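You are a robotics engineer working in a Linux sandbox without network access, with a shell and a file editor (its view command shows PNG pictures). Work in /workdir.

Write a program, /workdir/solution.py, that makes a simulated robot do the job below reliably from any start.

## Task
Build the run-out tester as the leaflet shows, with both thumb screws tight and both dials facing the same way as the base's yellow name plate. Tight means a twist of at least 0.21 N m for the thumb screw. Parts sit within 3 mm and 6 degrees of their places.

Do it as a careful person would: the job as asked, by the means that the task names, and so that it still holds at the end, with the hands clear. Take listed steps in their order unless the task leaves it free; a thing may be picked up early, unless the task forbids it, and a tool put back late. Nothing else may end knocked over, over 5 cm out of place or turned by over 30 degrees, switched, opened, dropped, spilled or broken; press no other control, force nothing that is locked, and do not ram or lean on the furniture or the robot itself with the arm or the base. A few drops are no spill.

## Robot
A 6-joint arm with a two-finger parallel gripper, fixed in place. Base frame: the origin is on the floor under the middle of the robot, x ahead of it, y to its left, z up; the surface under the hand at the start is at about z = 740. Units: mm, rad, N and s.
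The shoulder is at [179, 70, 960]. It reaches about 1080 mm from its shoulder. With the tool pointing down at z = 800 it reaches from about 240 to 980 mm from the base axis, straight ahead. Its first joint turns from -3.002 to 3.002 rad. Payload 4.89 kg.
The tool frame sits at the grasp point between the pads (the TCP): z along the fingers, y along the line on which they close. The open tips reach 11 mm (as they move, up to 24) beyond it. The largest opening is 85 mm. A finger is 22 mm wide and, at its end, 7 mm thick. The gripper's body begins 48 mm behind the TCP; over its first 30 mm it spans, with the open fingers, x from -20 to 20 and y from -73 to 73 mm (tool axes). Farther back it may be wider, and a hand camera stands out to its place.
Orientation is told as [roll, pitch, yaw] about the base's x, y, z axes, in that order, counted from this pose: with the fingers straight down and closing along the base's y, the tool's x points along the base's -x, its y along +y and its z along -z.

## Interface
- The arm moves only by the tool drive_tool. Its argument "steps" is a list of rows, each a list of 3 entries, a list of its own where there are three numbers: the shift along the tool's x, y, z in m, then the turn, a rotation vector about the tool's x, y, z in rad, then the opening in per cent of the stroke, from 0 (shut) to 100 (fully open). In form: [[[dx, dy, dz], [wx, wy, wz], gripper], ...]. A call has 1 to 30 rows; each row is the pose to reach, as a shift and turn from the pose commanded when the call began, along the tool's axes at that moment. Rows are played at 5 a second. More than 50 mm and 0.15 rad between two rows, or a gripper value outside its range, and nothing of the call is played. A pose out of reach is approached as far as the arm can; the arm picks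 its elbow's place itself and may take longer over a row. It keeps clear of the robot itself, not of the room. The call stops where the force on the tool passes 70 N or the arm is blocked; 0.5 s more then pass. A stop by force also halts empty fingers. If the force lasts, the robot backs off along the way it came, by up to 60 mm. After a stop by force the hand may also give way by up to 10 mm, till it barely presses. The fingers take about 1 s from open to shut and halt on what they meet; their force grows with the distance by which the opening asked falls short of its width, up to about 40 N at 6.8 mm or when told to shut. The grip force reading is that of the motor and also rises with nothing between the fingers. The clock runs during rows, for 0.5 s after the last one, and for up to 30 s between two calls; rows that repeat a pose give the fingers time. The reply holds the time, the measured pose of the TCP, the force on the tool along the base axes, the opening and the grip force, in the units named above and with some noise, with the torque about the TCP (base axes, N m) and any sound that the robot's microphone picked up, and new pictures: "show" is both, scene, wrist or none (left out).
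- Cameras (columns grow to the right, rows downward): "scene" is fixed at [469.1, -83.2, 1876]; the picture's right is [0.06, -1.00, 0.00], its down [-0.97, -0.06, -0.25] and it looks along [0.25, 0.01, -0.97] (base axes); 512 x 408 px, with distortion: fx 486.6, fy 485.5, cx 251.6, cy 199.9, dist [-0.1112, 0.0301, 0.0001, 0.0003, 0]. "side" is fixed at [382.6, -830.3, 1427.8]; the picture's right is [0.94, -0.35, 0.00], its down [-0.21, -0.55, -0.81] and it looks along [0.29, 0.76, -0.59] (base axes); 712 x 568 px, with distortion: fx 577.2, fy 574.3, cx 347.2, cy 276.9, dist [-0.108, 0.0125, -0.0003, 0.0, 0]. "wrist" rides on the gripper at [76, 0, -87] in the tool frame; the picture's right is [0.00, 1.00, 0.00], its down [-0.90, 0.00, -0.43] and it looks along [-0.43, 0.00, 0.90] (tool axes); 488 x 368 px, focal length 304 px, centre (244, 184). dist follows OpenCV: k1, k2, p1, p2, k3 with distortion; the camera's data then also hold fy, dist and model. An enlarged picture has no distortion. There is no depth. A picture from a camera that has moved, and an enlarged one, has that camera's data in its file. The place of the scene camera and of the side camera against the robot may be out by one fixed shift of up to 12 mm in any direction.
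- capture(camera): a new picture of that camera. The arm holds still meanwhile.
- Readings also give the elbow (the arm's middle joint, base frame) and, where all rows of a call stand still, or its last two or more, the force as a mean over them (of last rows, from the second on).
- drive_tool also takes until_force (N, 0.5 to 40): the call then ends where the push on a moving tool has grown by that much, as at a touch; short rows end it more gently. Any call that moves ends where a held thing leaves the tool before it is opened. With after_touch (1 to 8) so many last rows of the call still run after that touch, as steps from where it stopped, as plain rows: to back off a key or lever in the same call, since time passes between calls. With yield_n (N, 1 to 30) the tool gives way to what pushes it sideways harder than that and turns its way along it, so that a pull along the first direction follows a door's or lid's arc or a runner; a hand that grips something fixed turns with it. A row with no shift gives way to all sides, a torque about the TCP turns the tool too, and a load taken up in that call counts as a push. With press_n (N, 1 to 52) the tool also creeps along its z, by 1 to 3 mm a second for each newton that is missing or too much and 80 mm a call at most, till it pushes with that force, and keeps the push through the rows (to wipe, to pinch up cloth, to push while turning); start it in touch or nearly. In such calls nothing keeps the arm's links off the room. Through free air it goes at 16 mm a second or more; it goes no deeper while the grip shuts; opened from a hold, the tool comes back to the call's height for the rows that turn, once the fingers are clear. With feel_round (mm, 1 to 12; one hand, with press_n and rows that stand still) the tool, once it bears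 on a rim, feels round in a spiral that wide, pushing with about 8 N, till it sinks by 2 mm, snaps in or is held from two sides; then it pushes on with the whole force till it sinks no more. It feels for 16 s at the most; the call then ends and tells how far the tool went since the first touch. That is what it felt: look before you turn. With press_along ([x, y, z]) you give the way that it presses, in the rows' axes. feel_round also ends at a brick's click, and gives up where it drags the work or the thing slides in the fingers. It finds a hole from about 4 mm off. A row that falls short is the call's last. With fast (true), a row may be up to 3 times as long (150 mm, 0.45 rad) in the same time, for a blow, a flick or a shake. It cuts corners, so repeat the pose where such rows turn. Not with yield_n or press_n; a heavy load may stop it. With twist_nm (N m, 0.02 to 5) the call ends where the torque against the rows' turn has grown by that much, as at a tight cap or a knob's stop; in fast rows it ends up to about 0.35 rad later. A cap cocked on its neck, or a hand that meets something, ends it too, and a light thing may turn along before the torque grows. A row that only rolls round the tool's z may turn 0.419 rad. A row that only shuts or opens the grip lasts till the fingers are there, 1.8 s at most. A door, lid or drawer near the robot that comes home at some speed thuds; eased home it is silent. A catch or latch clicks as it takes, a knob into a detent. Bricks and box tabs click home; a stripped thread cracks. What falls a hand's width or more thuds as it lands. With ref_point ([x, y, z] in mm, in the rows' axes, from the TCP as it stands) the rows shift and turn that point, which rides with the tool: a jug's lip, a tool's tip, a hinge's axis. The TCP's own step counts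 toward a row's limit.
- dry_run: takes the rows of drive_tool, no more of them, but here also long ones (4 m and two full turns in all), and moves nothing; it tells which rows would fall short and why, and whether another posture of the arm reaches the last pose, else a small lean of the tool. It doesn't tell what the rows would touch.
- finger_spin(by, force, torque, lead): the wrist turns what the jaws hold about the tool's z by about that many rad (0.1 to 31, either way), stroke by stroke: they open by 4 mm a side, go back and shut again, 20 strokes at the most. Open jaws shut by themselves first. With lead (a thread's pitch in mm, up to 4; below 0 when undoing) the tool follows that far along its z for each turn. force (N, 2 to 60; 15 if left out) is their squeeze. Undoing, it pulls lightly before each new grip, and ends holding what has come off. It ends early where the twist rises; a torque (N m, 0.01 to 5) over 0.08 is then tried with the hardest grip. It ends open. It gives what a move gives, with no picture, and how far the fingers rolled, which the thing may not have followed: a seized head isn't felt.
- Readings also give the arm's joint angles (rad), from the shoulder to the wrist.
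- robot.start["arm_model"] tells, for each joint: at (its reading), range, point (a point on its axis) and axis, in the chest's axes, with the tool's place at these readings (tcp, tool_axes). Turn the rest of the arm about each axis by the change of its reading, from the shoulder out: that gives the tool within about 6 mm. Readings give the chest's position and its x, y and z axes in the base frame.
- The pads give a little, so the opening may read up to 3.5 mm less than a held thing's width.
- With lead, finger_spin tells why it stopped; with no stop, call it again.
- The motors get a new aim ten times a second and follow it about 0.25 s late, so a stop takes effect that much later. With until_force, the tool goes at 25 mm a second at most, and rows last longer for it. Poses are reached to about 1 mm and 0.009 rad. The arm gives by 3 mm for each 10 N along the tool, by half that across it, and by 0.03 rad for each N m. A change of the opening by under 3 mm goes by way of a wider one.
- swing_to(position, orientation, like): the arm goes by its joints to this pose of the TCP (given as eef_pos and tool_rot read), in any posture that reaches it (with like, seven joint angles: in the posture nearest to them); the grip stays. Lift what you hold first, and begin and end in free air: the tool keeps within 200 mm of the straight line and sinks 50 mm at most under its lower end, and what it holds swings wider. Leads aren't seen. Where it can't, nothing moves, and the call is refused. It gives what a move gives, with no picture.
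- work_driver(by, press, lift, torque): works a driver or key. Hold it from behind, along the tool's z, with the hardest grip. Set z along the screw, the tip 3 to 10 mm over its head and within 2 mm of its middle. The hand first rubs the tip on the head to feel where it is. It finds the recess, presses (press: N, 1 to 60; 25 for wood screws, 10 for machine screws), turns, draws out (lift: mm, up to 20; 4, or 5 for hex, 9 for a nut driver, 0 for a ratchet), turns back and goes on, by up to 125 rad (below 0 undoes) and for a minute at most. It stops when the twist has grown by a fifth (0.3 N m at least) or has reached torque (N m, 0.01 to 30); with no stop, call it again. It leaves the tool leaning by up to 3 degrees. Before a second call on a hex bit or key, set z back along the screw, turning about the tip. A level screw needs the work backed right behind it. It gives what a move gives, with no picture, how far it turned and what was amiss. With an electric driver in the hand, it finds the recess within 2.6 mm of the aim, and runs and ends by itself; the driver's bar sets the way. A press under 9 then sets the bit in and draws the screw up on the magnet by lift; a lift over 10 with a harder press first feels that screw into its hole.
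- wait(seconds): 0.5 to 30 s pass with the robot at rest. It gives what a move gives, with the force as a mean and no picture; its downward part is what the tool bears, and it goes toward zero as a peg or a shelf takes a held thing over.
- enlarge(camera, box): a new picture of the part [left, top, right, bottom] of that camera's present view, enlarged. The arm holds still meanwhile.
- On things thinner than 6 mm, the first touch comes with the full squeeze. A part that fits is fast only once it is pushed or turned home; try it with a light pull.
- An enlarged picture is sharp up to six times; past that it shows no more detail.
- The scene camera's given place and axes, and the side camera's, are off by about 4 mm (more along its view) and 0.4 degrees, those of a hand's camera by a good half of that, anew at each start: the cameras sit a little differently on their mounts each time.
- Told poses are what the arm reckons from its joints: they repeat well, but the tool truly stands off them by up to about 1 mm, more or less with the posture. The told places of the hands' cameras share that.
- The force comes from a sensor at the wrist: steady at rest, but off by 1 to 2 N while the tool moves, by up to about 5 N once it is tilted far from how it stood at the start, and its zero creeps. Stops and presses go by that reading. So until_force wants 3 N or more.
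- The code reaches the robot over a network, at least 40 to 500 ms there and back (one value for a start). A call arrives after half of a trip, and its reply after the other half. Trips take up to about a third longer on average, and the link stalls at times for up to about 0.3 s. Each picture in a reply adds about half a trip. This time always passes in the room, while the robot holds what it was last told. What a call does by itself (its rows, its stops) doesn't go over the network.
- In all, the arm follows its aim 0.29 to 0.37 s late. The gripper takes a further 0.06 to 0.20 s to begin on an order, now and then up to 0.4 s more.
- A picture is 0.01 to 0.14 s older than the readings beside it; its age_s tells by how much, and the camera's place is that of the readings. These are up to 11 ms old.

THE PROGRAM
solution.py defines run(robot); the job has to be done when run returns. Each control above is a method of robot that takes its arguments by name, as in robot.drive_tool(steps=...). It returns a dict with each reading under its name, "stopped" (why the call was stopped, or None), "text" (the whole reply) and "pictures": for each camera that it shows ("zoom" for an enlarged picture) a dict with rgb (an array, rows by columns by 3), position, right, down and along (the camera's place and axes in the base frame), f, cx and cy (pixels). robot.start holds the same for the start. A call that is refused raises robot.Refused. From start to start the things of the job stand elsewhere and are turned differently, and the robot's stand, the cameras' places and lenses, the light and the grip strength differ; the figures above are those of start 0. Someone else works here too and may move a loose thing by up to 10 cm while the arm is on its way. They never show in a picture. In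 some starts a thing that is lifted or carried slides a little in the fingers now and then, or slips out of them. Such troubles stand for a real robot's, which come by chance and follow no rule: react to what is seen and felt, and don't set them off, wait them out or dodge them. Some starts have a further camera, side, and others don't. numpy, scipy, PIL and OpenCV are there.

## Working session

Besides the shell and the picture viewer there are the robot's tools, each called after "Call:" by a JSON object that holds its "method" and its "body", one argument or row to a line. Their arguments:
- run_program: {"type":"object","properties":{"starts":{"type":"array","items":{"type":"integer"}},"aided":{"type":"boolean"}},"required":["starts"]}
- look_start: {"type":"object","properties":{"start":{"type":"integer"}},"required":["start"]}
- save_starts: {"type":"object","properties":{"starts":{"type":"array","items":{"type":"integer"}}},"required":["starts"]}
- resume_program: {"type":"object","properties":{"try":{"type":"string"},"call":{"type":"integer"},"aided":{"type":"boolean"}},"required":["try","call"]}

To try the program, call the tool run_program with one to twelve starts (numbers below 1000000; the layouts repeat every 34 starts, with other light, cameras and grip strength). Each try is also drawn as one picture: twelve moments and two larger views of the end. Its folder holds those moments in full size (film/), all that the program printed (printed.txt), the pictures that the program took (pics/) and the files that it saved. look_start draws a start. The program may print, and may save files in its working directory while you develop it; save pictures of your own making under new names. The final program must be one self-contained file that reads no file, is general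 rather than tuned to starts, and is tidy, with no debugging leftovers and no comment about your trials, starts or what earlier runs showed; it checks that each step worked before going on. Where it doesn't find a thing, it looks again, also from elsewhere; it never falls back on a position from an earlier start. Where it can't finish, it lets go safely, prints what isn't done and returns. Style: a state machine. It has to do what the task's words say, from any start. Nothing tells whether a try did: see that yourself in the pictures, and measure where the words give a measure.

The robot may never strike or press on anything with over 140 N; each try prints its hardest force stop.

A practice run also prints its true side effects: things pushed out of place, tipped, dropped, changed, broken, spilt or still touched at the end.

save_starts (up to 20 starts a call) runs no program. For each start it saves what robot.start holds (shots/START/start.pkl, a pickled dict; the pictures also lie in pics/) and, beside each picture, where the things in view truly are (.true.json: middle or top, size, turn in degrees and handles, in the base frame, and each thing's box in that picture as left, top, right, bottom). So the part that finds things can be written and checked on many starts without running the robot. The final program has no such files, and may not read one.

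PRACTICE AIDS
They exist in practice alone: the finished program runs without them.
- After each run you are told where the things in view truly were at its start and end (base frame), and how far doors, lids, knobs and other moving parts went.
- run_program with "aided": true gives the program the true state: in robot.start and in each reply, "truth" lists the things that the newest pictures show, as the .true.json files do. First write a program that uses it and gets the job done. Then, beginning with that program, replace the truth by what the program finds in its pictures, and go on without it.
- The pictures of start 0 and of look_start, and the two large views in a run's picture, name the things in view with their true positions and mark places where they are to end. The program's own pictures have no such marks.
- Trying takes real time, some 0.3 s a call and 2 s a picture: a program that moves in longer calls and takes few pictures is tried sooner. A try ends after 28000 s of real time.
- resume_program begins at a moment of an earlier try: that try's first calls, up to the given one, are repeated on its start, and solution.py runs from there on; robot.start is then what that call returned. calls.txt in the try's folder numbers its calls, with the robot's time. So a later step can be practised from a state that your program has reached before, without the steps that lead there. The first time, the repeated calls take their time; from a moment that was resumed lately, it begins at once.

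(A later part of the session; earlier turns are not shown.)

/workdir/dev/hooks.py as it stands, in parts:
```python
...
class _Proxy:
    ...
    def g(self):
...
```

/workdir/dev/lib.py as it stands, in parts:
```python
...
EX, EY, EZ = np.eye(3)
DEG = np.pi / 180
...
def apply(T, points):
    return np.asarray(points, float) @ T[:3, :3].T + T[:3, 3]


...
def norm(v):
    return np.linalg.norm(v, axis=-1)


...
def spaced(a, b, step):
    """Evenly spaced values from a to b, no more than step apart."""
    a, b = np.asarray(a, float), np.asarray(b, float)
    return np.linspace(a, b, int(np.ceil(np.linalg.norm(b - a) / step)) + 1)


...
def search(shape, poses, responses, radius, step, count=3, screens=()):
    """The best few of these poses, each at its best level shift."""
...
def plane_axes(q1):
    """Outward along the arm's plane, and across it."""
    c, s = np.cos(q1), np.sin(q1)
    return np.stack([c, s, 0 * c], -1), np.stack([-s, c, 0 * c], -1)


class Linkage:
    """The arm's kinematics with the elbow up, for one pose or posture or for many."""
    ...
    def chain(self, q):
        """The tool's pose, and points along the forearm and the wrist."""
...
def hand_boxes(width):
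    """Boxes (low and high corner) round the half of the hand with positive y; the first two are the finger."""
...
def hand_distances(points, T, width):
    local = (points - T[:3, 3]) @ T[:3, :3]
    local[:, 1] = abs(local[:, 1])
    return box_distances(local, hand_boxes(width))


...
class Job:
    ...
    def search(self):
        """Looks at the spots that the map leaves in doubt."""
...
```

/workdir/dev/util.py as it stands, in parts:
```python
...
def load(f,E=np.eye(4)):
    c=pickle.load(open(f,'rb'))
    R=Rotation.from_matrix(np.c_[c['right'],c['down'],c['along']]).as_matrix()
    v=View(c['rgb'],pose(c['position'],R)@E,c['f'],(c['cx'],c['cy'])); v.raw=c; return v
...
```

Call:
{"method": "run_program", "body": {
  "starts": [9,13],
  "aided": true
}}

```text
start 9: the program ran to its end; ended at 338 s after 381 calls; force stops 0; side effects: none; picture: runs/017_start9/film.png
truly, at the start (base frame, mm): tester base middle [463.0, -21.0, 753.0], turned -157.0 degrees; steel dowel middle [797.0, 289.0, 756.0], turned 39.0 degrees; steel dowel middle [756.0, 363.0, 756.0], turned -169.0 degrees; steel dowel middle [574.0, 371.0, 756.0], turned -168.0 degrees; steel dowel middle [756.0, -29.0, 768.0], turned -50.0 degrees; brass end stop middle [741.0, 19.0, 769.0], turned -61.0 degrees; vee block middle [489.0, 269.0, 757.0], turned 122.0 degrees; vee block middle [829.0, 229.0, 757.0], turned 134.0 degrees; test bar middle [699.0, -35.0, 760.0], turned -90.0 degrees; bridge pillar middle [589.0, -357.0, 776.0], turned -138.0 degrees; bridge pillar middle [484.0, -454.0, 776.0], turned 86.0 degrees; tester bridge middle [767.0, -23.0, 746.0], turned -91.0 degrees; clamp collar middle [826.0, -339.0, 746.0], turned -33.0 degrees;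 clamp collar middle [527.0, -268.0, 746.0], turned 126.0 degrees; brass stem bush middle [804.0, -281.0, 750.0], turned 29.0 degrees; brass stem bush middle [920.0, -293.0, 750.0], turned 58.0 degrees
truly, at the end (base frame, mm): tester base middle [463.0, -21.0, 753.0], turned -157.0 degrees; steel dowel middle [797.0, 289.0, 756.0], turned 39.0 degrees; steel dowel middle [756.0, 363.0, 756.0], turned -169.0 degrees; steel dowel middle [574.0, 371.0, 756.0], turned -168.0 degrees; steel dowel middle [756.0, -29.0, 768.0], turned -50.0 degrees; brass end stop middle [741.0, 19.0, 769.0], turned -61.0 degrees; vee block middle [489.0, 269.0, 757.0], turned 122.0 degrees; vee block middle [829.0, 229.0, 757.0], turned 134.0 degrees; test bar middle [699.0, -35.0, 760.0], turned -90.0 degrees; bridge pillar middle [589.0, -357.0, 776.0], turned -138.0 degrees; bridge pillar middle [484.0, -454.0, 776.0], turned 86.0 degrees; tester bridge middle [767.0, -23.0, 746.0], turned -91.0 degrees; clamp collar middle [826.0, -339.0, 746.0], turned -33.0 degrees; clamp collar middle [527.0, -268.0, 746.0], turned 126.0 degrees; brass stem bush middle [804.0, -281.0, 750.0], turned 29.0 degrees; brass stem bush middle [920.0, -293.0, 750.0], turned 58.0 degrees

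start 13: the program ran to its end; ended at 373 s after 381 calls; force stops 0; side effects: none; picture: runs/017_start13/film.png
truly, at the start (base frame, mm): tester base middle [537.0, -3.0, 753.0], turned 141.0 degrees; steel dowel middle [855.0, 272.0, 756.0], turned 126.0 degrees; steel dowel middle [830.0, -38.0, 746.0], turned -91.0 degrees; steel dowel middle [650.0, 250.0, 756.0], turned 98.0 degrees; steel dowel middle [838.0, 379.0, 756.0], turned -138.0 degrees; brass end stop middle [574.0, 166.0, 769.0], turned 146.0 degrees; vee block middle [896.0, 383.0, 757.0], turned 105.0 degrees; vee block middle [591.0, 275.0, 757.0], turned -52.0 degrees; test bar middle [796.0, 64.0, 753.0], turned -165.0 degrees; bridge pillar middle [681.0, -368.0, 776.0], turned 140.0 degrees; bridge pillar middle [476.0, -346.0, 776.0], turned 164.0 degrees; tester bridge middle [861.0, -53.0, 746.0], turned -96.0 degrees; clamp collar middle [704.0, -423.0, 746.0], turned 32.0 degrees; clamp collar middle [593.0, -178.0, 746.0], turned 87.0 degrees; brass stem bush middle [761.0, -536.0, 750.0], turned 32.0 degrees; brass stem bush middle [674.0, -257.0, 750.0], turned 148.0 degrees
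truly, at the end (base frame, mm): tester base middle [537.0, -3.0, 753.0], turned 141.0 degrees; steel dowel middle [855.0, 272.0, 756.0], turned 126.0 degrees; steel dowel middle [830.0, -38.0, 746.0], turned -91.0 degrees; steel dowel middle [650.0, 250.0, 756.0], turned 98.0 degrees; steel dowel middle [838.0, 379.0, 756.0], turned -138.0 degrees; brass end stop middle [574.0, 166.0, 769.0], turned 146.0 degrees; vee block middle [896.0, 383.0, 757.0], turned 105.0 degrees; vee block middle [591.0, 275.0, 757.0], turned -52.0 degrees; test bar middle [796.0, 64.0, 753.0], turned -165.0 degrees; bridge pillar middle [681.0, -368.0, 776.0], turned 140.0 degrees; bridge pillar middle [476.0, -346.0, 776.0], turned 164.0 degrees; tester bridge middle [861.0, -53.0, 746.0], turned -96.0 degrees; clamp collar middle [704.0, -423.0, 746.0], turned 32.0 degrees; clamp collar middle [593.0, -178.0, 746.0], turned 87.0 degrees; brass stem bush middle [761.0, -536.0, 750.0], turned 32.0 degrees; brass stem bush middle [674.0, -257.0, 750.0], turned 148.0 degrees
```

```bash
cd /workdir; grep -h -i "gauge" runs/017_start9/log.txt runs/017_start13/log.txt; tail -3 runs/017_start9/log.txt | cut -c1-200; python3 - <<'E'
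import pickle,re,collections
for s in (9,13):
    o=pickle.load(open(f'/workdir/runs/017_start{s}/dry.pkl','rb'))
    c=collections.Counter(re.sub(r'-?\d+\.?\d*','N',r if isinstance(r,str) else r['text'])[:200] for q,r in o)
    for k,v in c.most_common(8): print(v,repr(k))
    print([r for q,r in o if not isinstance(r,str) and 'body' in r['text']][:1]); print(o[0][1])
    st=pickle.load(open(f'/workdir/runs/017_start{s}/start.pkl','rb')); print(list(st)); 
print(st['arm_model'])
E
```

```text
gauge spot 65.52 90 1 1
GAUGE w 17.90 d 32 real d 32.45 depth 48.17 TOUCH
GAUGE w 17.90 d 28 real d 28.45 depth 44.07 TOUCH
GAUGE w 17.90 d 25 real d 25.55 depth 42.77 TOUCH
GAUGE w 18.20 d 22 real d 21.79 depth 40.86 TOUCH
GAUGE w 18.20 d 19 real d 19.18 depth 39.46 TOUCH
GAUGE w 18.20 d 17 real d 17.59 depth 38.36 TOUCH
GAUGE w 17.90 d 15 real d 15.74 depth 37.07 TOUCH
GAUGE w 17.90 d 13.50 real d 13.94 depth 12.67 TOUCH
GAUGE w 18.20 d 12 real d 11.49 depth 5.06 TOUCH
GAUGE w 18.20 d 10.50 real d 10.29 depth 5.06 TOUCH
GAUGE w 18.20 d 9 real d 8.40 depth 4.86 TOUCH
GAUGE w 18.20 d 7.50 real d 7.59 depth 4.76 TOUCH
GAUGE w 18.20 d 6 real d 5.88 depth -0.74 TOUCH
GAUGE w 45.10 d 32 real d 32.53 depth 47.15 TOUCH
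GAUGE w 45.10 d 28 real d 27.82 depth 42.45 TOUCH
GAUGE w 45.10 d 25 real d 24.92 depth 41.15 TOUCH
GAUGE w 45.10 d 22 real d 22.03 depth 39.45 TOUCH
GAUGE w 45.10 d 19 real d 18.73 depth 37.85 TOUCH
GAUGE w 45.10 d 17 real d 16.93 depth 37.05 TOUCH
GAUGE w 45.10 d 15 real d 15.13 depth 31.05 TOUCH
GAUGE w 45.10 d 13.50 real d 13.93 depth 7.15 TOUCH
GAUGE w 45.10 d 12 real d 11.82 depth 4.15 TOUCH
GAUGE w 45.10 d 10.50 real d 10.73 depth 3.95 TOUCH
GAUGE w 45.10 d 9 real d 8.62 depth 3.85 TOUCH
GAUGE w 45.10 d 7.50 real d 8.03 depth 3.65 TOUCH
GAUGE w 45.10 d 6 real d 5.93 depth -1.85 TOUCH
gauge spot 61.80 -75 1 1
GAUGE w 17.60 d 32 real d 32.84 depth 47.65 TOUCH
GAUGE w 18.00 d 28 real d 28.23 depth 43.44 TOUCH
GAUGE w 18.00 d 25 real d 24.93 depth 42.04 TOUCH
GAUGE w 18.00 d 22 real d 21.73 depth 40.34 TOUCH
GAUGE w 18.00 d 19 real d 18.83 depth 38.74 TOUCH
GAUGE w 18.00 d 17 real d 16.53 depth 37.44 TOUCH
GAUGE w 18.00 d 15 real d 14.93 depth 37.04 TOUCH
GAUGE w 17.60 d 13.50 real d 14.04 depth 25.15 TOUCH
GAUGE w 17.60 d 12 real d 13.03 depth 7.75 TOUCH
GAUGE w 18.00 d 10.50 real d 10.33 depth 4.34 TOUCH
GAUGE w 18.00 d 9 real d 8.24 depth 4.14 TOUCH
GAUGE w 18.00 d 7.50 real d 7.34 depth 4.24 TOUCH
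GAUGE w 18.00 d 6 real d 5.83 depth -1.26 TOUCH
GAUGE w 44.90 d 32 real d 32.34 depth 45.71 TOUCH
GAUGE w 44.90 d 28 real d 27.44 depth 41.51 TOUCH
GAUGE w 44.90 d 25 real d 25.44 depth 40.41 TOUCH
GAUGE w 44.90 d 22 real d 22.24 depth 38.81 TOUCH
GAUGE w 44.90 d 19 real d 18.94 depth 36.71 TOUCH
GAUGE w 44.90 d 17 real d 16.93 depth 36.01 TOUCH
GAUGE w 44.90 d 15 real d 15.94 depth 35.71 TOUCH
GAUGE w 44.90 d 13.50 real d 14.34 depth 6.91 TOUCH
GAUGE w 44.90 d 12 real d 12.14 depth 3.01 TOUCH
GAUGE w 44.90 d 10.50 real d 10.74 depth 3.01 TOUCH
GAUGE w 44.90 d 9 real d 8.84 depth 2.71 TOUCH
GAUGE w 44.90 d 7.50 real d 7.54 depth -2.09 TOUCH
GAUGE w 44.90 d 6 real d 5.74 depth -2.79 TOUCH
   #120 drive 10  t338 [787.3, -428.2, 870.5] F [0.1, -0.8, -0.2] w 45.10  
   photo p012 #121 f 304
   fit refit screw rack score 0.64 n 146 moved [ 0.29  0.14 -0.53] rot [ 0.   -0.   -0.17] at [ 730.31 -338.07  763.24]
219 'every row is in reach'
5 "would fall short: row N, N (row N: the arm would meet the robot's body; short by N mm and N rad; no clear posture reaches the last pose from here; it does with the tool turned by [N, N, N] rad about t"
5 "would fall short: row N, N, N (row N: the arm would meet the robot's body; short by N mm and N rad; no clear posture reaches the last pose from here; it does with the tool turned by [N, N, N] rad abou"
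4 "would fall short: row N (row N: the arm would meet the robot's body; short by N mm and N rad; no clear posture reaches the last pose from here; it does with the tool turned by [N, N, N] rad about the "
4 "would fall short: row N, N, N, N (row N: the arm would meet the robot's body; short by N mm and N rad; no clear posture reaches the last pose from here; it does with the tool turned by [N, N, N] rad a"
3 "would fall short: row N, N, N, N, N, N, N, N (row N: the arm would meet the robot's body; short by N mm and N rad; no clear posture reaches the last pose from here; it does with the tool turned by [N,"
3 "would fall short: row N, N, N, N, N, N, N, N, N, N, N, N, N, N, N, N, N (row N: the arm would meet the robot's body; short by N mm and N rad; no clear posture reaches the last pose from here; it does "
2 "would fall short: row N, N, N, N, N, N, N (row N: the arm would meet the robot's body; short by N mm and N rad; no clear posture reaches the last pose from here; it does with the tool turned by [N, N,"
[{'stopped': None, 'text': "would fall short: row 29, 30 (row 29: the arm would meet the robot's body; short by 5.0 mm and 0.017 rad; no clear posture reaches the last pose from here; it does with the tool turned by [-0.157, 0.209, -0.07] rad about the base axes)", 'would fall short': "row 29, 30 (row 29: the arm would meet the robot's body; short by 5.0 mm and 0.017 rad; no clear posture reaches the last pose from here; it does with the tool turned by [-0.157, 0.209, -0.07] rad about the base axes)", 'truth': [{'name': 'tester base', 'centre': [463.0, -21.0, 753.0], 'size': [320.0, 100.0, 27.0], 'yaw': -157.0, 'tilt': 0, 'foot_top_z': [740.0, 767.0]}, {'name': 'steel dowel', 'centre': [797.0, 289.0, 756.0], 'size': [12.0, 12.0, 32.0], 'yaw': 39.0, 'tilt': 0, 'foot_top_z':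 [740.0, 772.0]}, {'name': 'steel dowel', 'centre': [756.0, 363.0, 756.0], 'size': [12.0, 12.0, 32.0], 'yaw': -169.0, 'tilt': 0, 'foot_top_z': [740.0, 772.0]}, {'name': 'steel dowel', 'centre': [574.0, 371.0, 756.0], 'size': [12.0, 12.0, 32.0], 'yaw': -168.0, 'tilt': 0, 'foot_top_z': [740.0, 772.0]}, {'name': 'steel dowel', 'centre': [756.0, -29.0, 768.0], 'size': [12.0, 12.0, 32.0], 'yaw': -50.0, 'tilt': 0, 'foot_top_z': [752.0, 784.0]}, {'name': 'brass end stop', 'centre': [741.0, 19.0, 769.0], 'size': [16.0, 16.0, 58.0], 'yaw': -61.0, 'tilt': 0, 'foot_top_z': [740.0, 798.0]}, {'name': 'vee block', 'centre': [489.0, 269.0, 757.0], 'size': [24.0, 62.0, 34.0], 'yaw': 122.0, 'tilt': 0, 'foot_top_z': [740.0, 774.0]}, {'name': 'vee block', 'centre': [829.0, 229.0, 757.0], 'size': [24.0, 62.0, 34.0], 'yaw': 134.0, 'tilt': 0, 'foot_top_z': [740.0, 774.0]}, {'name': 'test bar', 'centre': [699.0, -35.0, 760.0], 'size': [176.0, 12.0, 12.0], 'yaw': -90.0, 'tilt': 7, 'foot_top_z': [753.0, 767.0]}, {'name': 'bridge pillar', 'centre': [589.0, -357.0, 776.0], 'size': [26.0, 26.0, 73.0], 'yaw': -138.0, 'tilt': 0, 'foot_top_z': [740.0, 813.0]}, {'name': 'bridge pillar', 'centre': [484.0, -454.0, 776.0], 'size': [26.0, 26.0, 73.0], 'yaw': 86.0, 'tilt': 0, 'foot_top_z': [740.0, 813.0]}, {'name': 'tester bridge', 'centre': [767.0, -23.0, 746.0], 'size': [296.0, 30.0, 12.0], 'yaw': -91.0, 'tilt': 0, 'foot_top_z': [740.0, 752.0]}, {'name': 'clamp collar', 'centre': [826.0, -339.0, 746.0], 'size': [26.0, 26.0, 13.0], 'yaw': -33.0, 'tilt': 0, 'foot_top_z': [740.0, 753.0]}, {'name': 'clamp collar', 'centre': [527.0, -268.0, 746.0], 'size': [26.0, 26.0, 13.0], 'yaw': 126.0, 'tilt': 0, 'foot_top_z': [740.0, 753.0]}, {'name': 'brass stem bush', 'centre': [804.0, -281.0, 750.0], 'size': [20.0, 20.0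, 20.0], 'yaw': 29.0, 'tilt': 0, 'foot_top_z': [740.0, 760.0]}, {'name': 'brass stem bush', 'centre': [920.0, -293.0, 750.0], 'size': [20.0, 20.0, 20.0], 'yaw': 58.0, 'tilt': 0, 'foot_top_z': [740.0, 760.0]}]}]
{'stopped': None, 'text': "would fall short: row 29, 30 (row 29: the arm would meet the robot's body; short by 5.0 mm and 0.017 rad; no clear posture reaches the last pose from here; it does with the tool turned by [-0.157, 0.209, -0.07] rad about the base axes)", 'would fall short': "row 29, 30 (row 29: the arm would meet the robot's body; short by 5.0 mm and 0.017 rad; no clear posture reaches the last pose from here; it does with the tool turned by [-0.157, 0.209, -0.07] rad about the base axes)", 'truth': [{'name': 'tester base', 'centre': [463.0, -21.0, 753.0], 'size': [320.0, 100.0, 27.0], 'yaw': -157.0, 'tilt': 0, 'foot_top_z': [740.0, 767.0]}, {'name': 'steel dowel', 'centre': [797.0, 289.0, 756.0], 'size': [12.0, 12.0, 32.0], 'yaw': 39.0, 'tilt': 0, 'foot_top_z': [740.0, 772.0]}, {'name': 'steel dowel', 'centre': [756.0, 363.0, 756.0], 'size': [12.0, 12.0, 32.0], 'yaw': -169.0, 'tilt': 0, 'foot_top_z': [740.0, 772.0]}, {'name': 'steel dowel', 'centre': [574.0, 371.0, 756.0], 'size': [12.0, 12.0, 32.0], 'yaw': -168.0, 'tilt': 0, 'foot_top_z': [740.0, 772.0]}, {'name': 'steel dowel', 'centre': [756.0, -29.0, 768.0], 'size': [12.0, 12.0, 32.0], 'yaw': -50.0, 'tilt': 0, 'foot_top_z': [752.0, 784.0]}, {'name': 'brass end stop', 'centre': [741.0, 19.0, 769.0], 'size': [16.0, 16.0, 58.0], 'yaw': -61.0, 'tilt': 0, 'foot_top_z': [740.0, 798.0]}, {'name': 'vee block', 'centre': [489.0, 269.0, 757.0], 'size': [24.0, 62.0, 34.0], 'yaw': 122.0, 'tilt': 0, 'foot_top_z': [740.0, 774.0]}, {'name': 'vee block', 'centre': [829.0, 229.0, 757.0], 'size': [24.0, 62.0, 34.0],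 'yaw': 134.0, 'tilt': 0, 'foot_top_z': [740.0, 774.0]}, {'name': 'test bar', 'centre': [699.0, -35.0, 760.0], 'size': [176.0, 12.0, 12.0], 'yaw': -90.0, 'tilt': 7, 'foot_top_z': [753.0, 767.0]}, {'name': 'bridge pillar', 'centre': [589.0, -357.0, 776.0], 'size': [26.0, 26.0, 73.0], 'yaw': -138.0, 'tilt': 0, 'foot_top_z': [740.0, 813.0]}, {'name': 'bridge pillar', 'centre': [484.0, -454.0, 776.0], 'size': [26.0, 26.0, 73.0], 'yaw': 86.0, 'tilt': 0, 'foot_top_z': [740.0, 813.0]}, {'name': 'tester bridge', 'centre': [767.0, -23.0, 746.0], 'size': [296.0, 30.0, 12.0], 'yaw': -91.0, 'tilt': 0, 'foot_top_z': [740.0, 752.0]}, {'name': 'clamp collar', 'centre': [826.0, -339.0, 746.0], 'size': [26.0, 26.0, 13.0], 'yaw': -33.0, 'tilt': 0, 'foot_top_z': [740.0, 753.0]}, {'name': 'clamp collar', 'centre': [527.0, -268.0, 746.0], 'size': [26.0, 26.0, 13.0], 'yaw': 126.0, 'tilt': 0, 'foot_top_z': [740.0, 753.0]}, {'name': 'brass stem bush', 'centre': [804.0, -281.0, 750.0], 'size': [20.0, 20.0, 20.0], 'yaw': 29.0, 'tilt': 0, 'foot_top_z': [740.0, 760.0]}, {'name': 'brass stem bush', 'centre': [920.0, -293.0, 750.0], 'size': [20.0, 20.0, 20.0], 'yaw': 58.0, 'tilt': 0, 'foot_top_z': [740.0, 760.0]}]}
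['stopped', 'text', 'time_s', 'eef_pos', 'tool_rot', 'contact_force', 'ft_torque', 'width', 'gripper_force', 'joint angles', 'elbow', 'chest position', 'chest axes', 'truth', 'arm_model']
219 'every row is in reach'
5 "would fall short: row N, N (row N: the arm would meet the robot's body; short by N mm and N rad; no clear posture reaches the last pose from here; it does with the tool turned by [N, N, N] rad about t"
5 "would fall short: row N, N, N (row N: the arm would meet the robot's body; short by N mm and N rad; no clear posture reaches the last pose from here; it does with the tool turned by [N, N, N] rad abou"
4 "would fall short: row N (row N: the arm would meet the robot's body; short by N mm and N rad; no clear posture reaches the last pose from here; it does with the tool turned by [N, N, N] rad about the "
4 "would fall short: row N, N, N, N (row N: the arm would meet the robot's body; short by N mm and N rad; no clear posture reaches the last pose from here; it does with the tool turned by [N, N, N] rad a"
3 "would fall short: row N, N, N, N, N, N, N, N (row N: the arm would meet the robot's body; short by N mm and N rad; no clear posture reaches the last pose from here; it does with the tool turned by [N,"
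3 "would fall short: row N, N, N, N, N, N, N, N, N, N, N, N, N, N, N, N, N (row N: the arm would meet the robot's body; short by N mm and N rad; no clear posture reaches the last pose from here; it does "
2 "would fall short: row N, N, N, N, N, N, N (row N: the arm would meet the robot's body; short by N mm and N rad; no clear posture reaches the last pose from here; it does with the tool turned by [N, N,"
[{'stopped': None, 'text': "would fall short: row 29, 30 (row 29: the arm would meet the robot's body; short by 4.0 mm and 0.0 rad; no clear posture reaches the last pose from here; it does with the tool turned by [-0.157, 0.209, -0.07] rad about the base axes)", 'would fall short': "row 29, 30 (row 29: the arm would meet the robot's body; short by 4.0 mm and 0.0 rad; no clear posture reaches the last pose from here; it does with the tool turned by [-0.157, 0.209, -0.07] rad about the base axes)", 'truth': [{'name': 'tester base', 'centre': [537.0, -3.0, 753.0], 'size': [320.0, 100.0, 27.0], 'yaw': 141.0, 'tilt': 0, 'foot_top_z': [740.0, 767.0]}, {'name': 'steel dowel', 'centre': [855.0, 272.0, 756.0], 'size': [12.0, 12.0, 32.0], 'yaw': 126.0, 'tilt': 0, 'foot_top_z': [740.0, 772.0]}, {'name': 'steel dowel', 'centre': [830.0, -38.0, 746.0], 'size': [12.0, 12.0, 32.0], 'yaw': -91.0, 'tilt': 90, 'foot_top_z': [739.0, 753.0]}, {'name': 'steel dowel', 'centre': [650.0, 250.0, 756.0], 'size': [12.0, 12.0, 32.0], 'yaw': 98.0, 'tilt': 0, 'foot_top_z': [740.0, 772.0]}, {'name': 'steel dowel', 'centre': [838.0, 379.0, 756.0], 'size': [12.0, 12.0, 32.0], 'yaw': -138.0, 'tilt': 0, 'foot_top_z': [740.0, 772.0]}, {'name': 'brass end stop', 'centre': [574.0, 166.0, 769.0], 'size': [16.0, 16.0, 58.0], 'yaw': 146.0, 'tilt': 0, 'foot_top_z': [740.0, 798.0]}, {'name': 'vee block', 'centre':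 [896.0, 383.0, 757.0], 'size': [24.0, 62.0, 34.0], 'yaw': 105.0, 'tilt': 0, 'foot_top_z': [740.0, 774.0]}, {'name': 'vee block', 'centre': [591.0, 275.0, 757.0], 'size': [24.0, 62.0, 34.0], 'yaw': -52.0, 'tilt': 0, 'foot_top_z': [740.0, 774.0]}, {'name': 'test bar', 'centre': [796.0, 64.0, 753.0], 'size': [176.0, 12.0, 12.0], 'yaw': -165.0, 'tilt': 7, 'foot_top_z': [741.0, 766.0]}, {'name': 'bridge pillar', 'centre': [681.0, -368.0, 776.0], 'size': [26.0, 26.0, 73.0], 'yaw': 140.0, 'tilt': 0, 'foot_top_z': [740.0, 813.0]}, {'name': 'bridge pillar', 'centre': [476.0, -346.0, 776.0], 'size': [26.0, 26.0, 73.0], 'yaw': 164.0, 'tilt': 0, 'foot_top_z': [740.0, 813.0]}, {'name': 'tester bridge', 'centre': [861.0, -53.0, 746.0], 'size': [296.0, 30.0, 12.0], 'yaw': -96.0, 'tilt': 0, 'foot_top_z': [740.0, 752.0]}, {'name': 'clamp collar', 'centre': [704.0, -423.0, 746.0], 'size': [26.0, 26.0, 13.0], 'yaw': 32.0, 'tilt': 0, 'foot_top_z': [740.0, 753.0]}, {'name': 'clamp collar', 'centre': [593.0, -178.0, 746.0], 'size': [26.0, 26.0, 13.0], 'yaw': 87.0, 'tilt': 0, 'foot_top_z': [740.0, 753.0]}, {'name': 'brass stem bush', 'centre': [761.0, -536.0, 750.0], 'size': [20.0, 20.0, 20.0], 'yaw': 32.0, 'tilt': 0, 'foot_top_z': [740.0, 760.0]}, {'name': 'brass stem bush', 'centre': [674.0, -257.0, 750.0], 'size': [20.0, 20.0, 20.0], 'yaw': 148.0, 'tilt': 0, 'foot_top_z': [740.0, 760.0]}]}]
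{'stopped': None, 'text': "would fall short: row 29, 30 (row 29: the arm would meet the robot's body; short by 4.0 mm and 0.0 rad; no clear posture reaches the last pose from here; it does with the tool turned by [-0.157, 0.209, -0.07] rad about the base axes)", 'would fall short': "row 29, 30 (row 29: the arm would meet the robot's body; short by 4.0 mm and 0.0 rad; no clear posture reaches the last pose from here; it does with the tool turned by [-0.157, 0.209, -0.07] rad about the base axes)", 'truth': [{'name': 'tester base', 'centre': [537.0, -3.0, 753.0], 'size': [320.0, 100.0, 27.0], 'yaw': 141.0, 'tilt': 0, 'foot_top_z': [740.0, 767.0]}, {'name': 'steel dowel', 'centre': [855.0, 272.0, 756.0], 'size': [12.0, 12.0, 32.0], 'yaw': 126.0, 'tilt': 0, 'foot_top_z': [740.0, 772.0]}, {'name': 'steel dowel', 'centre': [830.0, -38.0, 746.0], 'size': [12.0, 12.0, 32.0], 'yaw': -91.0, 'tilt': 90, 'foot_top_z': [739.0, 753.0]}, {'name': 'steel dowel', 'centre': [650.0, 250.0, 756.0], 'size': [12.0, 12.0, 32.0], 'yaw': 98.0, 'tilt': 0, 'foot_top_z': [740.0, 772.0]}, {'name': 'steel dowel', 'centre': [838.0, 379.0, 756.0], 'size': [12.0, 12.0, 32.0], 'yaw': -138.0, 'tilt': 0, 'foot_top_z': [740.0, 772.0]}, {'name': 'brass end stop', 'centre': [574.0, 166.0, 769.0], 'size': [16.0, 16.0, 58.0], 'yaw': 146.0, 'tilt': 0, 'foot_top_z': [740.0, 798.0]}, {'name': 'vee block', 'centre': [896.0, 383.0, 757.0], 'size': [24.0, 62.0, 34.0], 'yaw': 105.0, 'tilt': 0, 'foot_top_z': [740.0, 774.0]}, {'name': 'vee block', 'centre': [591.0, 275.0, 757.0], 'size': [24.0, 62.0, 34.0], 'yaw': -52.0, 'tilt': 0, 'foot_top_z': [740.0, 774.0]}, {'name': 'test bar', 'centre': [796.0, 64.0, 753.0], 'size': [176.0, 12.0, 12.0], 'yaw': -165.0, 'tilt': 7, 'foot_top_z': [741.0, 766.0]}, {'name': 'bridge pillar',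 'centre': [681.0, -368.0, 776.0], 'size': [26.0, 26.0, 73.0], 'yaw': 140.0, 'tilt': 0, 'foot_top_z': [740.0, 813.0]}, {'name': 'bridge pillar', 'centre': [476.0, -346.0, 776.0], 'size': [26.0, 26.0, 73.0], 'yaw': 164.0, 'tilt': 0, 'foot_top_z': [740.0, 813.0]}, {'name': 'tester bridge', 'centre': [861.0, -53.0, 746.0], 'size': [296.0, 30.0, 12.0], 'yaw': -96.0, 'tilt': 0, 'foot_top_z': [740.0, 752.0]}, {'name': 'clamp collar', 'centre': [704.0, -423.0, 746.0], 'size': [26.0, 26.0, 13.0], 'yaw': 32.0, 'tilt': 0, 'foot_top_z': [740.0, 753.0]}, {'name': 'clamp collar', 'centre': [593.0, -178.0, 746.0], 'size': [26.0, 26.0, 13.0], 'yaw': 87.0, 'tilt': 0, 'foot_top_z': [740.0, 753.0]}, {'name': 'brass stem bush', 'centre': [761.0, -536.0, 750.0], 'size': [20.0, 20.0, 20.0], 'yaw': 32.0, 'tilt': 0, 'foot_top_z': [740.0, 760.0]}, {'name': 'brass stem bush', 'centre': [674.0, -257.0, 750.0], 'size': [20.0, 20.0, 20.0], 'yaw': 148.0, 'tilt': 0, 'foot_top_z': [740.0, 760.0]}]}
['stopped', 'text', 'time_s', 'eef_pos', 'tool_rot', 'contact_force', 'ft_torque', 'width', 'gripper_force', 'joint angles', 'elbow', 'chest position', 'chest axes', 'truth', 'arm_model']
{'at': [0.30002, -0.07767, 0.0, 2.05373, 1.97693, 1.57062, 0.3002], 'range': [[-2.96706, 2.96706], [-1.65806, 1.95477], [0.0, 0.0], [0.03491, 2.86234], [-1.15192, 4.76475], [-2.96706, 2.96706], [-3.05433, 3.05433]], 'point': [[60.0, 0.0, 0.0], [19.2, 131.8, 0.0], [19.2, 131.8, 0.0], [26.4, -3.1, 423.7], [370.6, 103.4, 269.2], [333.1, 224.7, 269.2], [428.7, 254.3, 169.2]], 'axis': [[0.0, 0.0, 1.0], [-0.2955, 0.9553, 0.0], [0.0, 0.0, 0.0], [-0.2955, 0.9553, 0.0], [0.2955, -0.9553, 0.0], [-0.9553, -0.2955, -0.0009], [0.0008, 0.0004, -1.0]], 'slides': [False, False, False, False, False, False, False], 'tcp': [428.8, 254.4, 27.2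], 'tool_axes': [[-1.0, 0.0003, -0.0008], [0.0003, 1.0, 0.0004], [0.0008, 0.0004, -1.0]]}
```

```bash
cd /workdir/dev; cat > t19.py <<'E'
from util import *
import pickle,re
L=Linkage(np.array([60,0,959.9]))
for s in (9,13):
    o=pickle.load(open(f'/workdir/runs/017_start{s}/dry.pkl','rb')); bad=[];good=[]
    for qs,r in o:
        t=r['text']
        if 'would fall' in t:
            k=int(re.search(r'row (\d+)',t).group(1))-1
            why=re.search(r'\(row \d+: ([^;]*)',t).group(1)
            bad.append((qs[k],why)); good+=list(qs[10:k-1])
        else: good+=list(qs[10:])
    pickle.dump((bad,good),open(f'/tmp/body{s}.pkl','wb'))
    print(s,len(bad),len(good),{w for _,w in bad})
for q,w in bad:
    T,links=L.chain(q); d=links-L.shoulder; r=norm(d[:,:2]); i=r.argmin()
    b=hand_boxes(85); c=np.array([(x,sg*y,z) for lo,hi in b for x,y,z in product(*zip(lo,hi)) for sg in(1,-1)]); c=apply(T,c); j=norm((c-L.shoulder)[:,:2]).argmin()
    print(w[-9:],'q3 %.2f'%q[2],'link',i,'r %.0f'%r[i],np.rint(links[i]),'hand r %.0f'%norm((c[j]-L.shoulder)[:2]),np.rint(c[j]))
E
python3 t19.py
```

```text
9 41 4817 {"the arm would meet the robot's body"}
13 41 4818 {"the arm would meet the robot's body"}
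ot's body q3 2.60 link 4 r 5 [  62.    5. 1254.] hand r 223 [  61. -223.  971.]
ot's body q3 2.42 link 4 r 4 [  63.    3. 1279.] hand r 250 [181. 218. 964.]
ot's body q3 2.47 link 3 r 14 [  55.  -13. 1246.] hand r 184 [ 131. -169.  941.]
ot's body q3 2.55 link 2 r 3 [  59.    3. 1207.] hand r 136 [192. -30. 962.]
ot's body q3 2.13 link 5 r 14 [  55.  -14. 1337.] hand r 194 [ 125. -183. 1046.]
ot's body q3 2.30 link 3 r 27 [  39.   16. 1282.] hand r 137 [ 189.   46. 1035.]
ot's body q3 2.26 link 5 r 14 [  64.   13. 1324.] hand r 250 [ 106. -246. 1007.]
ot's body q3 2.28 link 5 r 6 [  58.   -6. 1322.] hand r 200 [ 136. -185.  995.]
ot's body q3 2.44 link 3 r 5 [  56.    2. 1252.] hand r 149 [ 176.   94. 1090.]
ot's body q3 2.57 link 7 r 14 [  61.   14. 1385.] hand r 158 [  88. -156.  862.]
ot's body q3 2.39 link 7 r 85 [  35.  -81. 1376.] hand r 204 [  92. -202.  803.]
ot's body q3 2.34 link 4 r 6 [  65.    4. 1290.] hand r 259 [ 171.  234. 1085.]
ot's body q3 2.44 link 4 r 1 [  61.    0. 1276.] hand r 292 [ 140.  280. 1060.]
ot's body q3 2.41 link 4 r 21 [  53.  -20. 1280.] hand r 263 [ 180. -234. 1059.]
ot's body q3 2.31 link 4 r 14 [  71.   10. 1295.] hand r 235 [ 154.  215. 1045.]
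ot's body q3 2.46 link 4 r 1 [  61.   -1. 1274.] hand r 135 [ 195.   12. 1036.]
ot's body q3 2.37 link 7 r 82 [  70.  -82. 1377.] hand r 209 [ 151. -188.  929.]
ot's body q3 2.38 link 4 r 13 [  69.    8. 1285.] hand r 295 [ 252.  223. 1089.]
ot's body q3 2.42 link 4 r 11 [  68.    8. 1279.] hand r 255 [ 173.  228. 1038.]
ot's body q3 2.36 link 4 r 24 [  40.  -13. 1287.] hand r 241 [ 213.  186. 1102.]
ot's body q3 2.57 link 5 r 18 [  67.   17. 1296.] hand r 205 [ 173. -171.  950.]
ot's body q3 2.63 link 2 r 18 [  44.    6. 1186.] hand r 158 [189.  93. 954.]
ot's body q3 2.36 link 3 r 16 [  67.  -15. 1270.] hand r 120 [ 178.  -22. 1086.]
ot's body q3 2.54 link 3 r 22 [  78.   12. 1231.] hand r 267 [ 214.  218. 1109.]
ot's body q3 2.42 link 4 r 25 [  37.   10. 1277.] hand r 136 [ 195.   14. 1013.]
ot's body q3 2.12 link 4 r 18 [  74.   11. 1326.] hand r 217 [ 206.  161. 1094.]
ot's body q3 2.46 link 4 r 6 [  58.   -6. 1273.] hand r 280 [ 148. -265. 1041.]
ot's body q3 2.28 link 3 r 12 [  50.   -6. 1287.] hand r 213 [ 148.  194. 1068.]
ot's body q3 2.29 link 3 r 4 [  57.   -2. 1285.] hand r 173 [ 183.  122. 1104.]
ot's body q3 2.52 link 4 r 22 [  42.  -13. 1264.] hand r 121 [ 127.  101. 1015.]
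ot's body q3 2.55 link 7 r 7 [  55.    4. 1385.] hand r 149 [191.  70. 899.]
ot's body q3 2.46 link 7 r 5 [  60.    5. 1385.] hand r 147 [  98. -142.  860.]
ot's body q3 2.30 link 2 r 27 [  79.  -19. 1275.] hand r 121 [ 177.   30. 1043.]
ot's body q3 2.28 link 4 r 19 [  44.  -10. 1300.] hand r 265 [ 222.  209. 1107.]
ot's body q3 2.63 link 7 r 9 [  52.   -4. 1385.] hand r 143 [136. 122. 803.]
ot's body q3 2.39 link 7 r 68 [  85.  -63. 1379.] hand r 150 [ 132. -132.  868.]
ot's body q3 2.41 link 4 r 11 [  52.    8. 1280.] hand r 158 [216.  20. 978.]
ot's body q3 2.53 link 7 r 58 [  80.  -55. 1381.] hand r 200 [ 137. -185.  921.]
ot's body q3 2.49 link 4 r 7 [  53.    2. 1268.] hand r 175 [225.  59. 987.]
ot's body q3 2.60 link 0 r 184 [215.  99. 837.] hand r 310 [229. 260. 836.]
ot's body q3 2.59 link 3 r 2 [  61.   -2. 1222.] hand r 146 [206.  -4. 969.]
```

```bash
cd /workdir/dev; cat > t19b.py <<'E'
from util import *
import pickle,re
L=Linkage(np.array([60,0,959.9]))
bad,good=pickle.load(open('/tmp/body9.pkl','rb'))
def feats(q):
    T,links=L.chain(q); out,ac=plane_axes(q[0]); S=L.shoulder; elbow=S+425*(np.sin(q[1])*out+np.cos(q[1])*EZ)
    caps=[spaced(S+138*ac,elbow+138*ac,10),spaced(S,S+138*ac,10),spaced(S,S-160*EZ,10),np.array([(x,y,800) for x in range(-100,141,20) for y in range(-140,141,20)])]
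    f=[]
    for c in caps: f+=[hand_distances(c,T,85).min(),cKDTree(c).query(links[8:])[0].min()]
    return f+[elbow[0],q[1]/DEG]
B=np.array([feats(q) for q,_ in bad]); G=np.array([feats(q) for q in good])
print('upper h,l | shoulder h,l | base h,l | chest h,l | elbow x, q2'); print(np.rint(B[np.argsort(B[:,1])]).astype(int)); print('good min',np.rint(G.min(0)))
E
python3 t19b.py
```

```text
upper h,l | shoulder h,l | base h,l | chest h,l | elbow x, q2
[[ 204  146  303  221  310  184  153   57  362   58]
 [  69  185   69  185  146  226  143  272  -52  -26]
 [ 160  191  157  208  143  209    0  173   52   -1]
 [  87  192   87  200  158  209  114  290 -203  -42]
 [ 206  202  206  220  224  221  159  290  111  -18]
 [  83  211   83  211  146  260  133  282  -24  -20]
 [ 155  213  155  234  158  234   28  200   61   -2]
 [ 112  213  112  216  204  234  107  223   97  -14]
 [  81  215   81  215  149  239   82  226   54   -1]
 [  83  216   83  216  165  270  141  313 -141  -31]
 [  78  216   78  216  136  240  136  299  -52  -40]
 [ 278  222  276  244  295  245  241  343  -79  -23]
 [  76  222   76  222  177  263  116  279  -84  -21]
 [ 232  226  203  249  200  249   44  205   79    8]
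 [ 147  230  125  254  133  254  139  273  -76  -23]
 [  81  237   81  237  145  278  148  315 -104  -25]
 [  81  239   81  241  148  282  171  329  -24  -28]
 [ 117  241  121  241  183  272  114  289  136  -27]
 [  83  242   83  242  159  286  170  318  -52  -23]
 [ 183  246  158  273  147  274   50  213   60   -1]
 [ 236  248  236  276  291  276  246  356  107  -19]
 [  73  250   74  253  141  292  206  373 -117  -37]
 [  76  250   76  254  153  297  204  376 -139  -36]
 [ 255  254  255  283  308  283  269  358  -53  -20]
 [ 248  260  245  292  264  292  222  353  -39  -19]
 [ 237  260  232  292  249  292  168  339  -50  -20]
 [ 198  262  199  294  280  294  201  337  102  -17]
 [ 193  267  165  300  150  301   44  205   85    9]
 [ 228  269  228  303  204  303   62  233   35   11]
 [ 315  270  308  305  316  305  268  385  -42  -19]
 [ 192  272  190  308  208  308   67  219   69   11]
 [ 273  275  263  312  271  312  263  402  -92  -25]
 [ 270  280  264  318  277  318  268  399  -50  -20]
 [ 234  293  231  336  252  336  231  376  -50  -20]
 [ 181  295  181  325  221  339  208  385 -132  -32]
 [ 150  296  150  307  203  339  156  321   88  -13]
 [ 271  297  270  342  284  342  251  417  -92  -25]
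 [ 193  298  192  334  228  344  221  402 -142  -34]
 [ 198  303  198  330  254  351  232  360   95  -16]
 [ 148  319  152  331  210  363  212  366   89  -12]
 [ 251  334  245  386  245  399  256  420  -54  -20]]
good min [  75.  150.   74.  182.  114.  164.    8.   75. -255.  -51.]
```

```bash
cd /workdir/dev; cat >> t19b.py <<'E'
print()
def arm_pts(q):
    T,links=L.chain(q); out,ac=plane_axes(q[0]); S=L.shoulder; elbow=S+425*(np.sin(q[1])*out+np.cos(q[1])*EZ)
    return np.vstack([spaced(S+138*ac,elbow+138*ac,40),spaced(elbow+138*ac,elbow,30),links[:8]])
PB=np.array([arm_pts(q) for q,_ in bad]); PG=np.array([arm_pts(q) for q in good])
res=[]
for x,y in product(range(-300,0,10),range(-150,151,10)):
    db=norm(PB[...,:2]-[x,y]).min(1); dg=norm(PG[...,:2]-[x,y]).min(1); res.append(((db<dg.min()+6).sum(),x,y,round(dg.min())))
print(sorted(res)[::-1][:6]); n,x,y,r=max(res)
db=norm(PB[...,:2]-[x,y]).min(1)
print(np.rint(np.c_[db,B][db>r+6]).astype(int))
E
python3 t19b.py | sed -n '44,$p'
```

```text
[(np.int64(16), -70, -150, 61), (np.int64(15), -60, -150, 59), (np.int64(14), -60, -140, 52), (np.int64(12), -60, -130, 43), (np.int64(12), -70, -130, 41), (np.int64(12), -70, -140, 51)]
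[[ 182   78  216   78  216  136  240  136  299  -52  -40]
 [  76  148  319  152  331  210  363  212  366   89  -12]
 [ 199   76  250   76  254  153  297  204  376 -139  -36]
 [  79  198  303  198  330  254  351  232  360   95  -16]
 [  82  150  296  150  307  203  339  156  321   88  -13]
 [ 187   83  216   83  216  165  270  141  313 -141  -31]
 [ 117  155  213  155  234  158  234   28  200   61   -2]
 [  80  228  269  228  303  204  303   62  233   35   11]
 [  75  198  262  199  294  280  294  201  337  102  -17]
 [ 193   83  211   83  211  146  260  133  282  -24  -20]
 [ 147  192  272  190  308  208  308   67  219   69   11]
 [ 187   87  192   87  200  158  209  114  290 -203  -42]
 [ 182   81  239   81  241  148  282  171  329  -24  -28]
 [ 190   81  237   81  237  145  278  148  315 -104  -25]
 [  72  236  248  236  276  291  276  246  356  107  -19]
 [ 198   81  215   81  215  149  239   82  226   54   -1]
 [ 123  183  246  158  273  147  274   50  213   60   -1]
 [ 198   73  250   74  253  141  292  206  373 -117  -37]
 [ 190  160  191  157  208  143  209    0  173   52   -1]
 [ 176  193  267  165  300  150  301   44  205   85    9]
 [ 199   83  242   83  242  159  286  170  318  -52  -23]
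 [ 173  232  226  203  249  200  249   44  205   79    8]
 [ 180   76  222   76  222  177  263  116  279  -84  -21]
 [ 272  204  146  303  221  310  184  153   57  362   58]
 [ 194   69  185   69  185  146  226  143  272  -52  -26]]
```

```bash
cd /workdir/dev; cat > t19c.py <<'E'
from util import *
import pickle,re
L=Linkage(np.array([60,0,959.9]))
bad,good=pickle.load(open('/tmp/body9.pkl','rb')); bad=[q for q,_ in bad]
H=np.array([(x,sg*y,z) for lo,hi in hand_boxes(85) for x,y,z in product(*[(a,(a+b)/2,b) for a,b in zip(lo,hi)]) for sg in(1,-1)])
def parts(q):
    T,links=L.chain(q); out,ac=plane_axes(q[0]); S=L.shoulder; elbow=S+425*(np.sin(q[1])*out+np.cos(q[1])*EZ)
    up=np.vstack([spaced(S,S+138*ac,20),spaced(S+138*ac,elbow+138*ac,20)])
    a=np.vstack([spaced(S+138*ac,elbow+138*ac,40),spaced(elbow+138*ac,elbow,30),links[:8]])
    return hand_distances(up,T,85).min(),a,apply(T,H),links[8:],hand_distances(spaced(S,S-160*EZ,20),T,85).min()
B=[parts(q) for q in bad]; G=[parts(q) for q in good]
rest=[b for b in B if b[0]>90]
res=[]
for x,y in product(range(-140,0,5),range(-240,-100,5)):
    db=np.array([norm(b[1][:,:2]-[x,y]).min() for b in rest]); dg=norm(np.array([g[1] for g in G[::3]])[...,:2]-[x,y]).min(); res.append(((db<dg+10).sum(),x,y,round(dg)))
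print(sorted(res)[::-1][:8]); n,x,y,r=max(res)
rest=[b for b in rest if norm(b[1][:,:2]-[x,y]).min()>r+12]
for b in rest:
    p=b[2][(b[2][:,2]<830)]; i=(np.maximum(p[:,0]-100,0)**2+np.maximum(abs(p[:,1])-100,0)**2).argmin() if len(p) else 0
    print('up %.0f base %.0f mast %.0f'%(b[0],b[4],norm(b[1][:,:2]-[x,y]).min()),np.rint(p[i]) if len(p) else '', np.rint(b[2][b[2][:,2].argmin()]),np.rint(b[3][b[3][:,2].argmin()]))
P=np.vstack([g[2] for g in G]); 
for zt in (800,830,860):
    p=P[P[:,2]<zt]; print(zt,[ (yy,int(p[abs(p[:,1]-yy)<20,0].min(initial=999))) for yy in range(-240,241,40)])
E
python3 t19c.py; grep -l "out of reach" ../runs/01[56]*/log.txt
```

```text
[(np.int64(22), -65, -160, 67), (np.int64(22), -70, -160, 71), (np.int64(22), -70, -165, 72), (np.int64(22), -75, -165, 76), (np.int64(22), -75, -170, 76), (np.int64(22), -80, -165, 76), (np.int64(22), -80, -170, 81), (np.int64(22), -85, -170, 81)]
up 155 base 158 mast 110 [  95. -157.  823.] [ 143. -232.  773.] [ 151. -274.  948.]
up 190 base 209 mast 143 [ 129. -206.  802.] [ 221. -189.  784.] [ 216. -305.  923.]
up 158 base 147 mast 117 [ 165. -182.  809.] [ 155. -200.  797.] [ 161. -279.  960.]
up 157 base 143 mast 195 [136. 122. 803.] [232. 131. 770.] [226. 209. 933.]
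up 166 base 150 mast 175 [ 170. -173.  794.] [ 173. -176.  788.] [ 261. -241.  931.]
up 204 base 200 mast 172 [ 163. -177.  792.] [ 179. -185.  779.] [ 251. -253.  930.]
up 205 base 310 mast 281 [277. 241. 822.] [280. 363. 751.] [220.  91. 837.]
800 [(-240, 101), (-200, 169), (-160, 218), (-120, 224), (-80, 237), (-40, 214), (0, 226), (40, 310), (80, 263), (120, 232), (160, 91), (200, 40), (240, 30)]
830 [(-240, 78), (-200, 88), (-160, 95), (-120, 99), (-80, 222), (-40, 213), (0, 205), (40, 230), (80, 151), (120, 103), (160, 85), (200, 26), (240, 10)]
860 [(-240, 59), (-200, 83), (-160, 95), (-120, 99), (-80, 222), (-40, 213), (0, 205), (40, 210), (80, 151), (120, 102), (160, 85), (200, 26), (240, 10)]
../runs/016_start9/log.txt
```

```bash
cd /workdir/dev; cat plan0.py | head -50; sed -n 99,114p ../src/b_shapes.py; grep -n "link_clearance\|hand_boxes" ../src/*.py | cut -c1-170
```

```text
"""offline helper: job=offline(run,state)"""
from util import *
import lib,types
src=open('/workdir/dev/hooks.py').read()
exec(src[src.index('_SH = '):src.index('STATES = ')])
def offline(run,state):
    r=types.SimpleNamespace(start=pickle.load(open('/workdir/shots/0/start.pkl','rb')))
    j=Job(r); s=pickle.load(open(glob.glob(f'/workdir/runs/{run}/states/{state}*')[0],'rb')); _restore(j,s); j.arm.q=s['q']; j.arm.T=j.arm.goal
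    return j
    def inside(self, p, grow):
        x, y, z = np.moveaxis(p, -1, 0)
        roof = self.size[2] - np.clip(self.notch - abs(y), 0, None)
        within = (abs(x) < self.size[0] / 2 + grow) & (abs(y) < self.size[1] / 2 + grow) & (z > -grow) & (z < roof + grow)
        for a, b, r, chamfer in self.holes:
            within &= np.hypot(x - a, y - b) > r + np.clip(z - self.size[2] + chamfer, 0, None) - grow
        return within

    def skin(self, step):
        """Points all over the outside, with their normals."""
        low = -self.size * [0.5, 0.5, 0]
        high = low + self.size
        grid = np.array(list(product(*(spaced(a, b, step) for a, b in zip(low, high)))))
        normals = np.isclose(grid, high) * 1.0 - np.isclose(grid, low)
        return np.c_[grid, unit(normals)][normals.any(1) & self.inside(grid, 0.01)]

../src/e_arm.py:68:def hand_boxes(width):
../src/e_arm.py:81:    boxes = np.vstack([hand_boxes(width)[:5], [knuckle]]) + [[-0.8, -0.3, 0], [0.8, 1, 0.8]]
../src/f_plan.py:95:    return box_distances(local, hand_boxes(width))
../src/f_plan.py:100:    b = hand_boxes(width)[boxes]
../src/f_plan.py:117:        edges = np.array([(x, side * y, high[2]) for (low, high), side in product(hand_boxes(opening)[:3], (-1, 1))
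../src/f_plan.py:128:    def link_clearance(self, links):
../src/f_plan.py:140:        return min(clear, self.link_clearance(links), low - TABLE_Z), low - TABLE_Z
../src/f_plan.py:253:        if self.room.link_clearance(self.room.linkage.chain(self.room.linkage.joints(T))[1]) < 6:
../src/f_plan.py:389:                and room.link_clearance(room.linkage.chain(room.linkage.joints(T))[1]) > 6):
```

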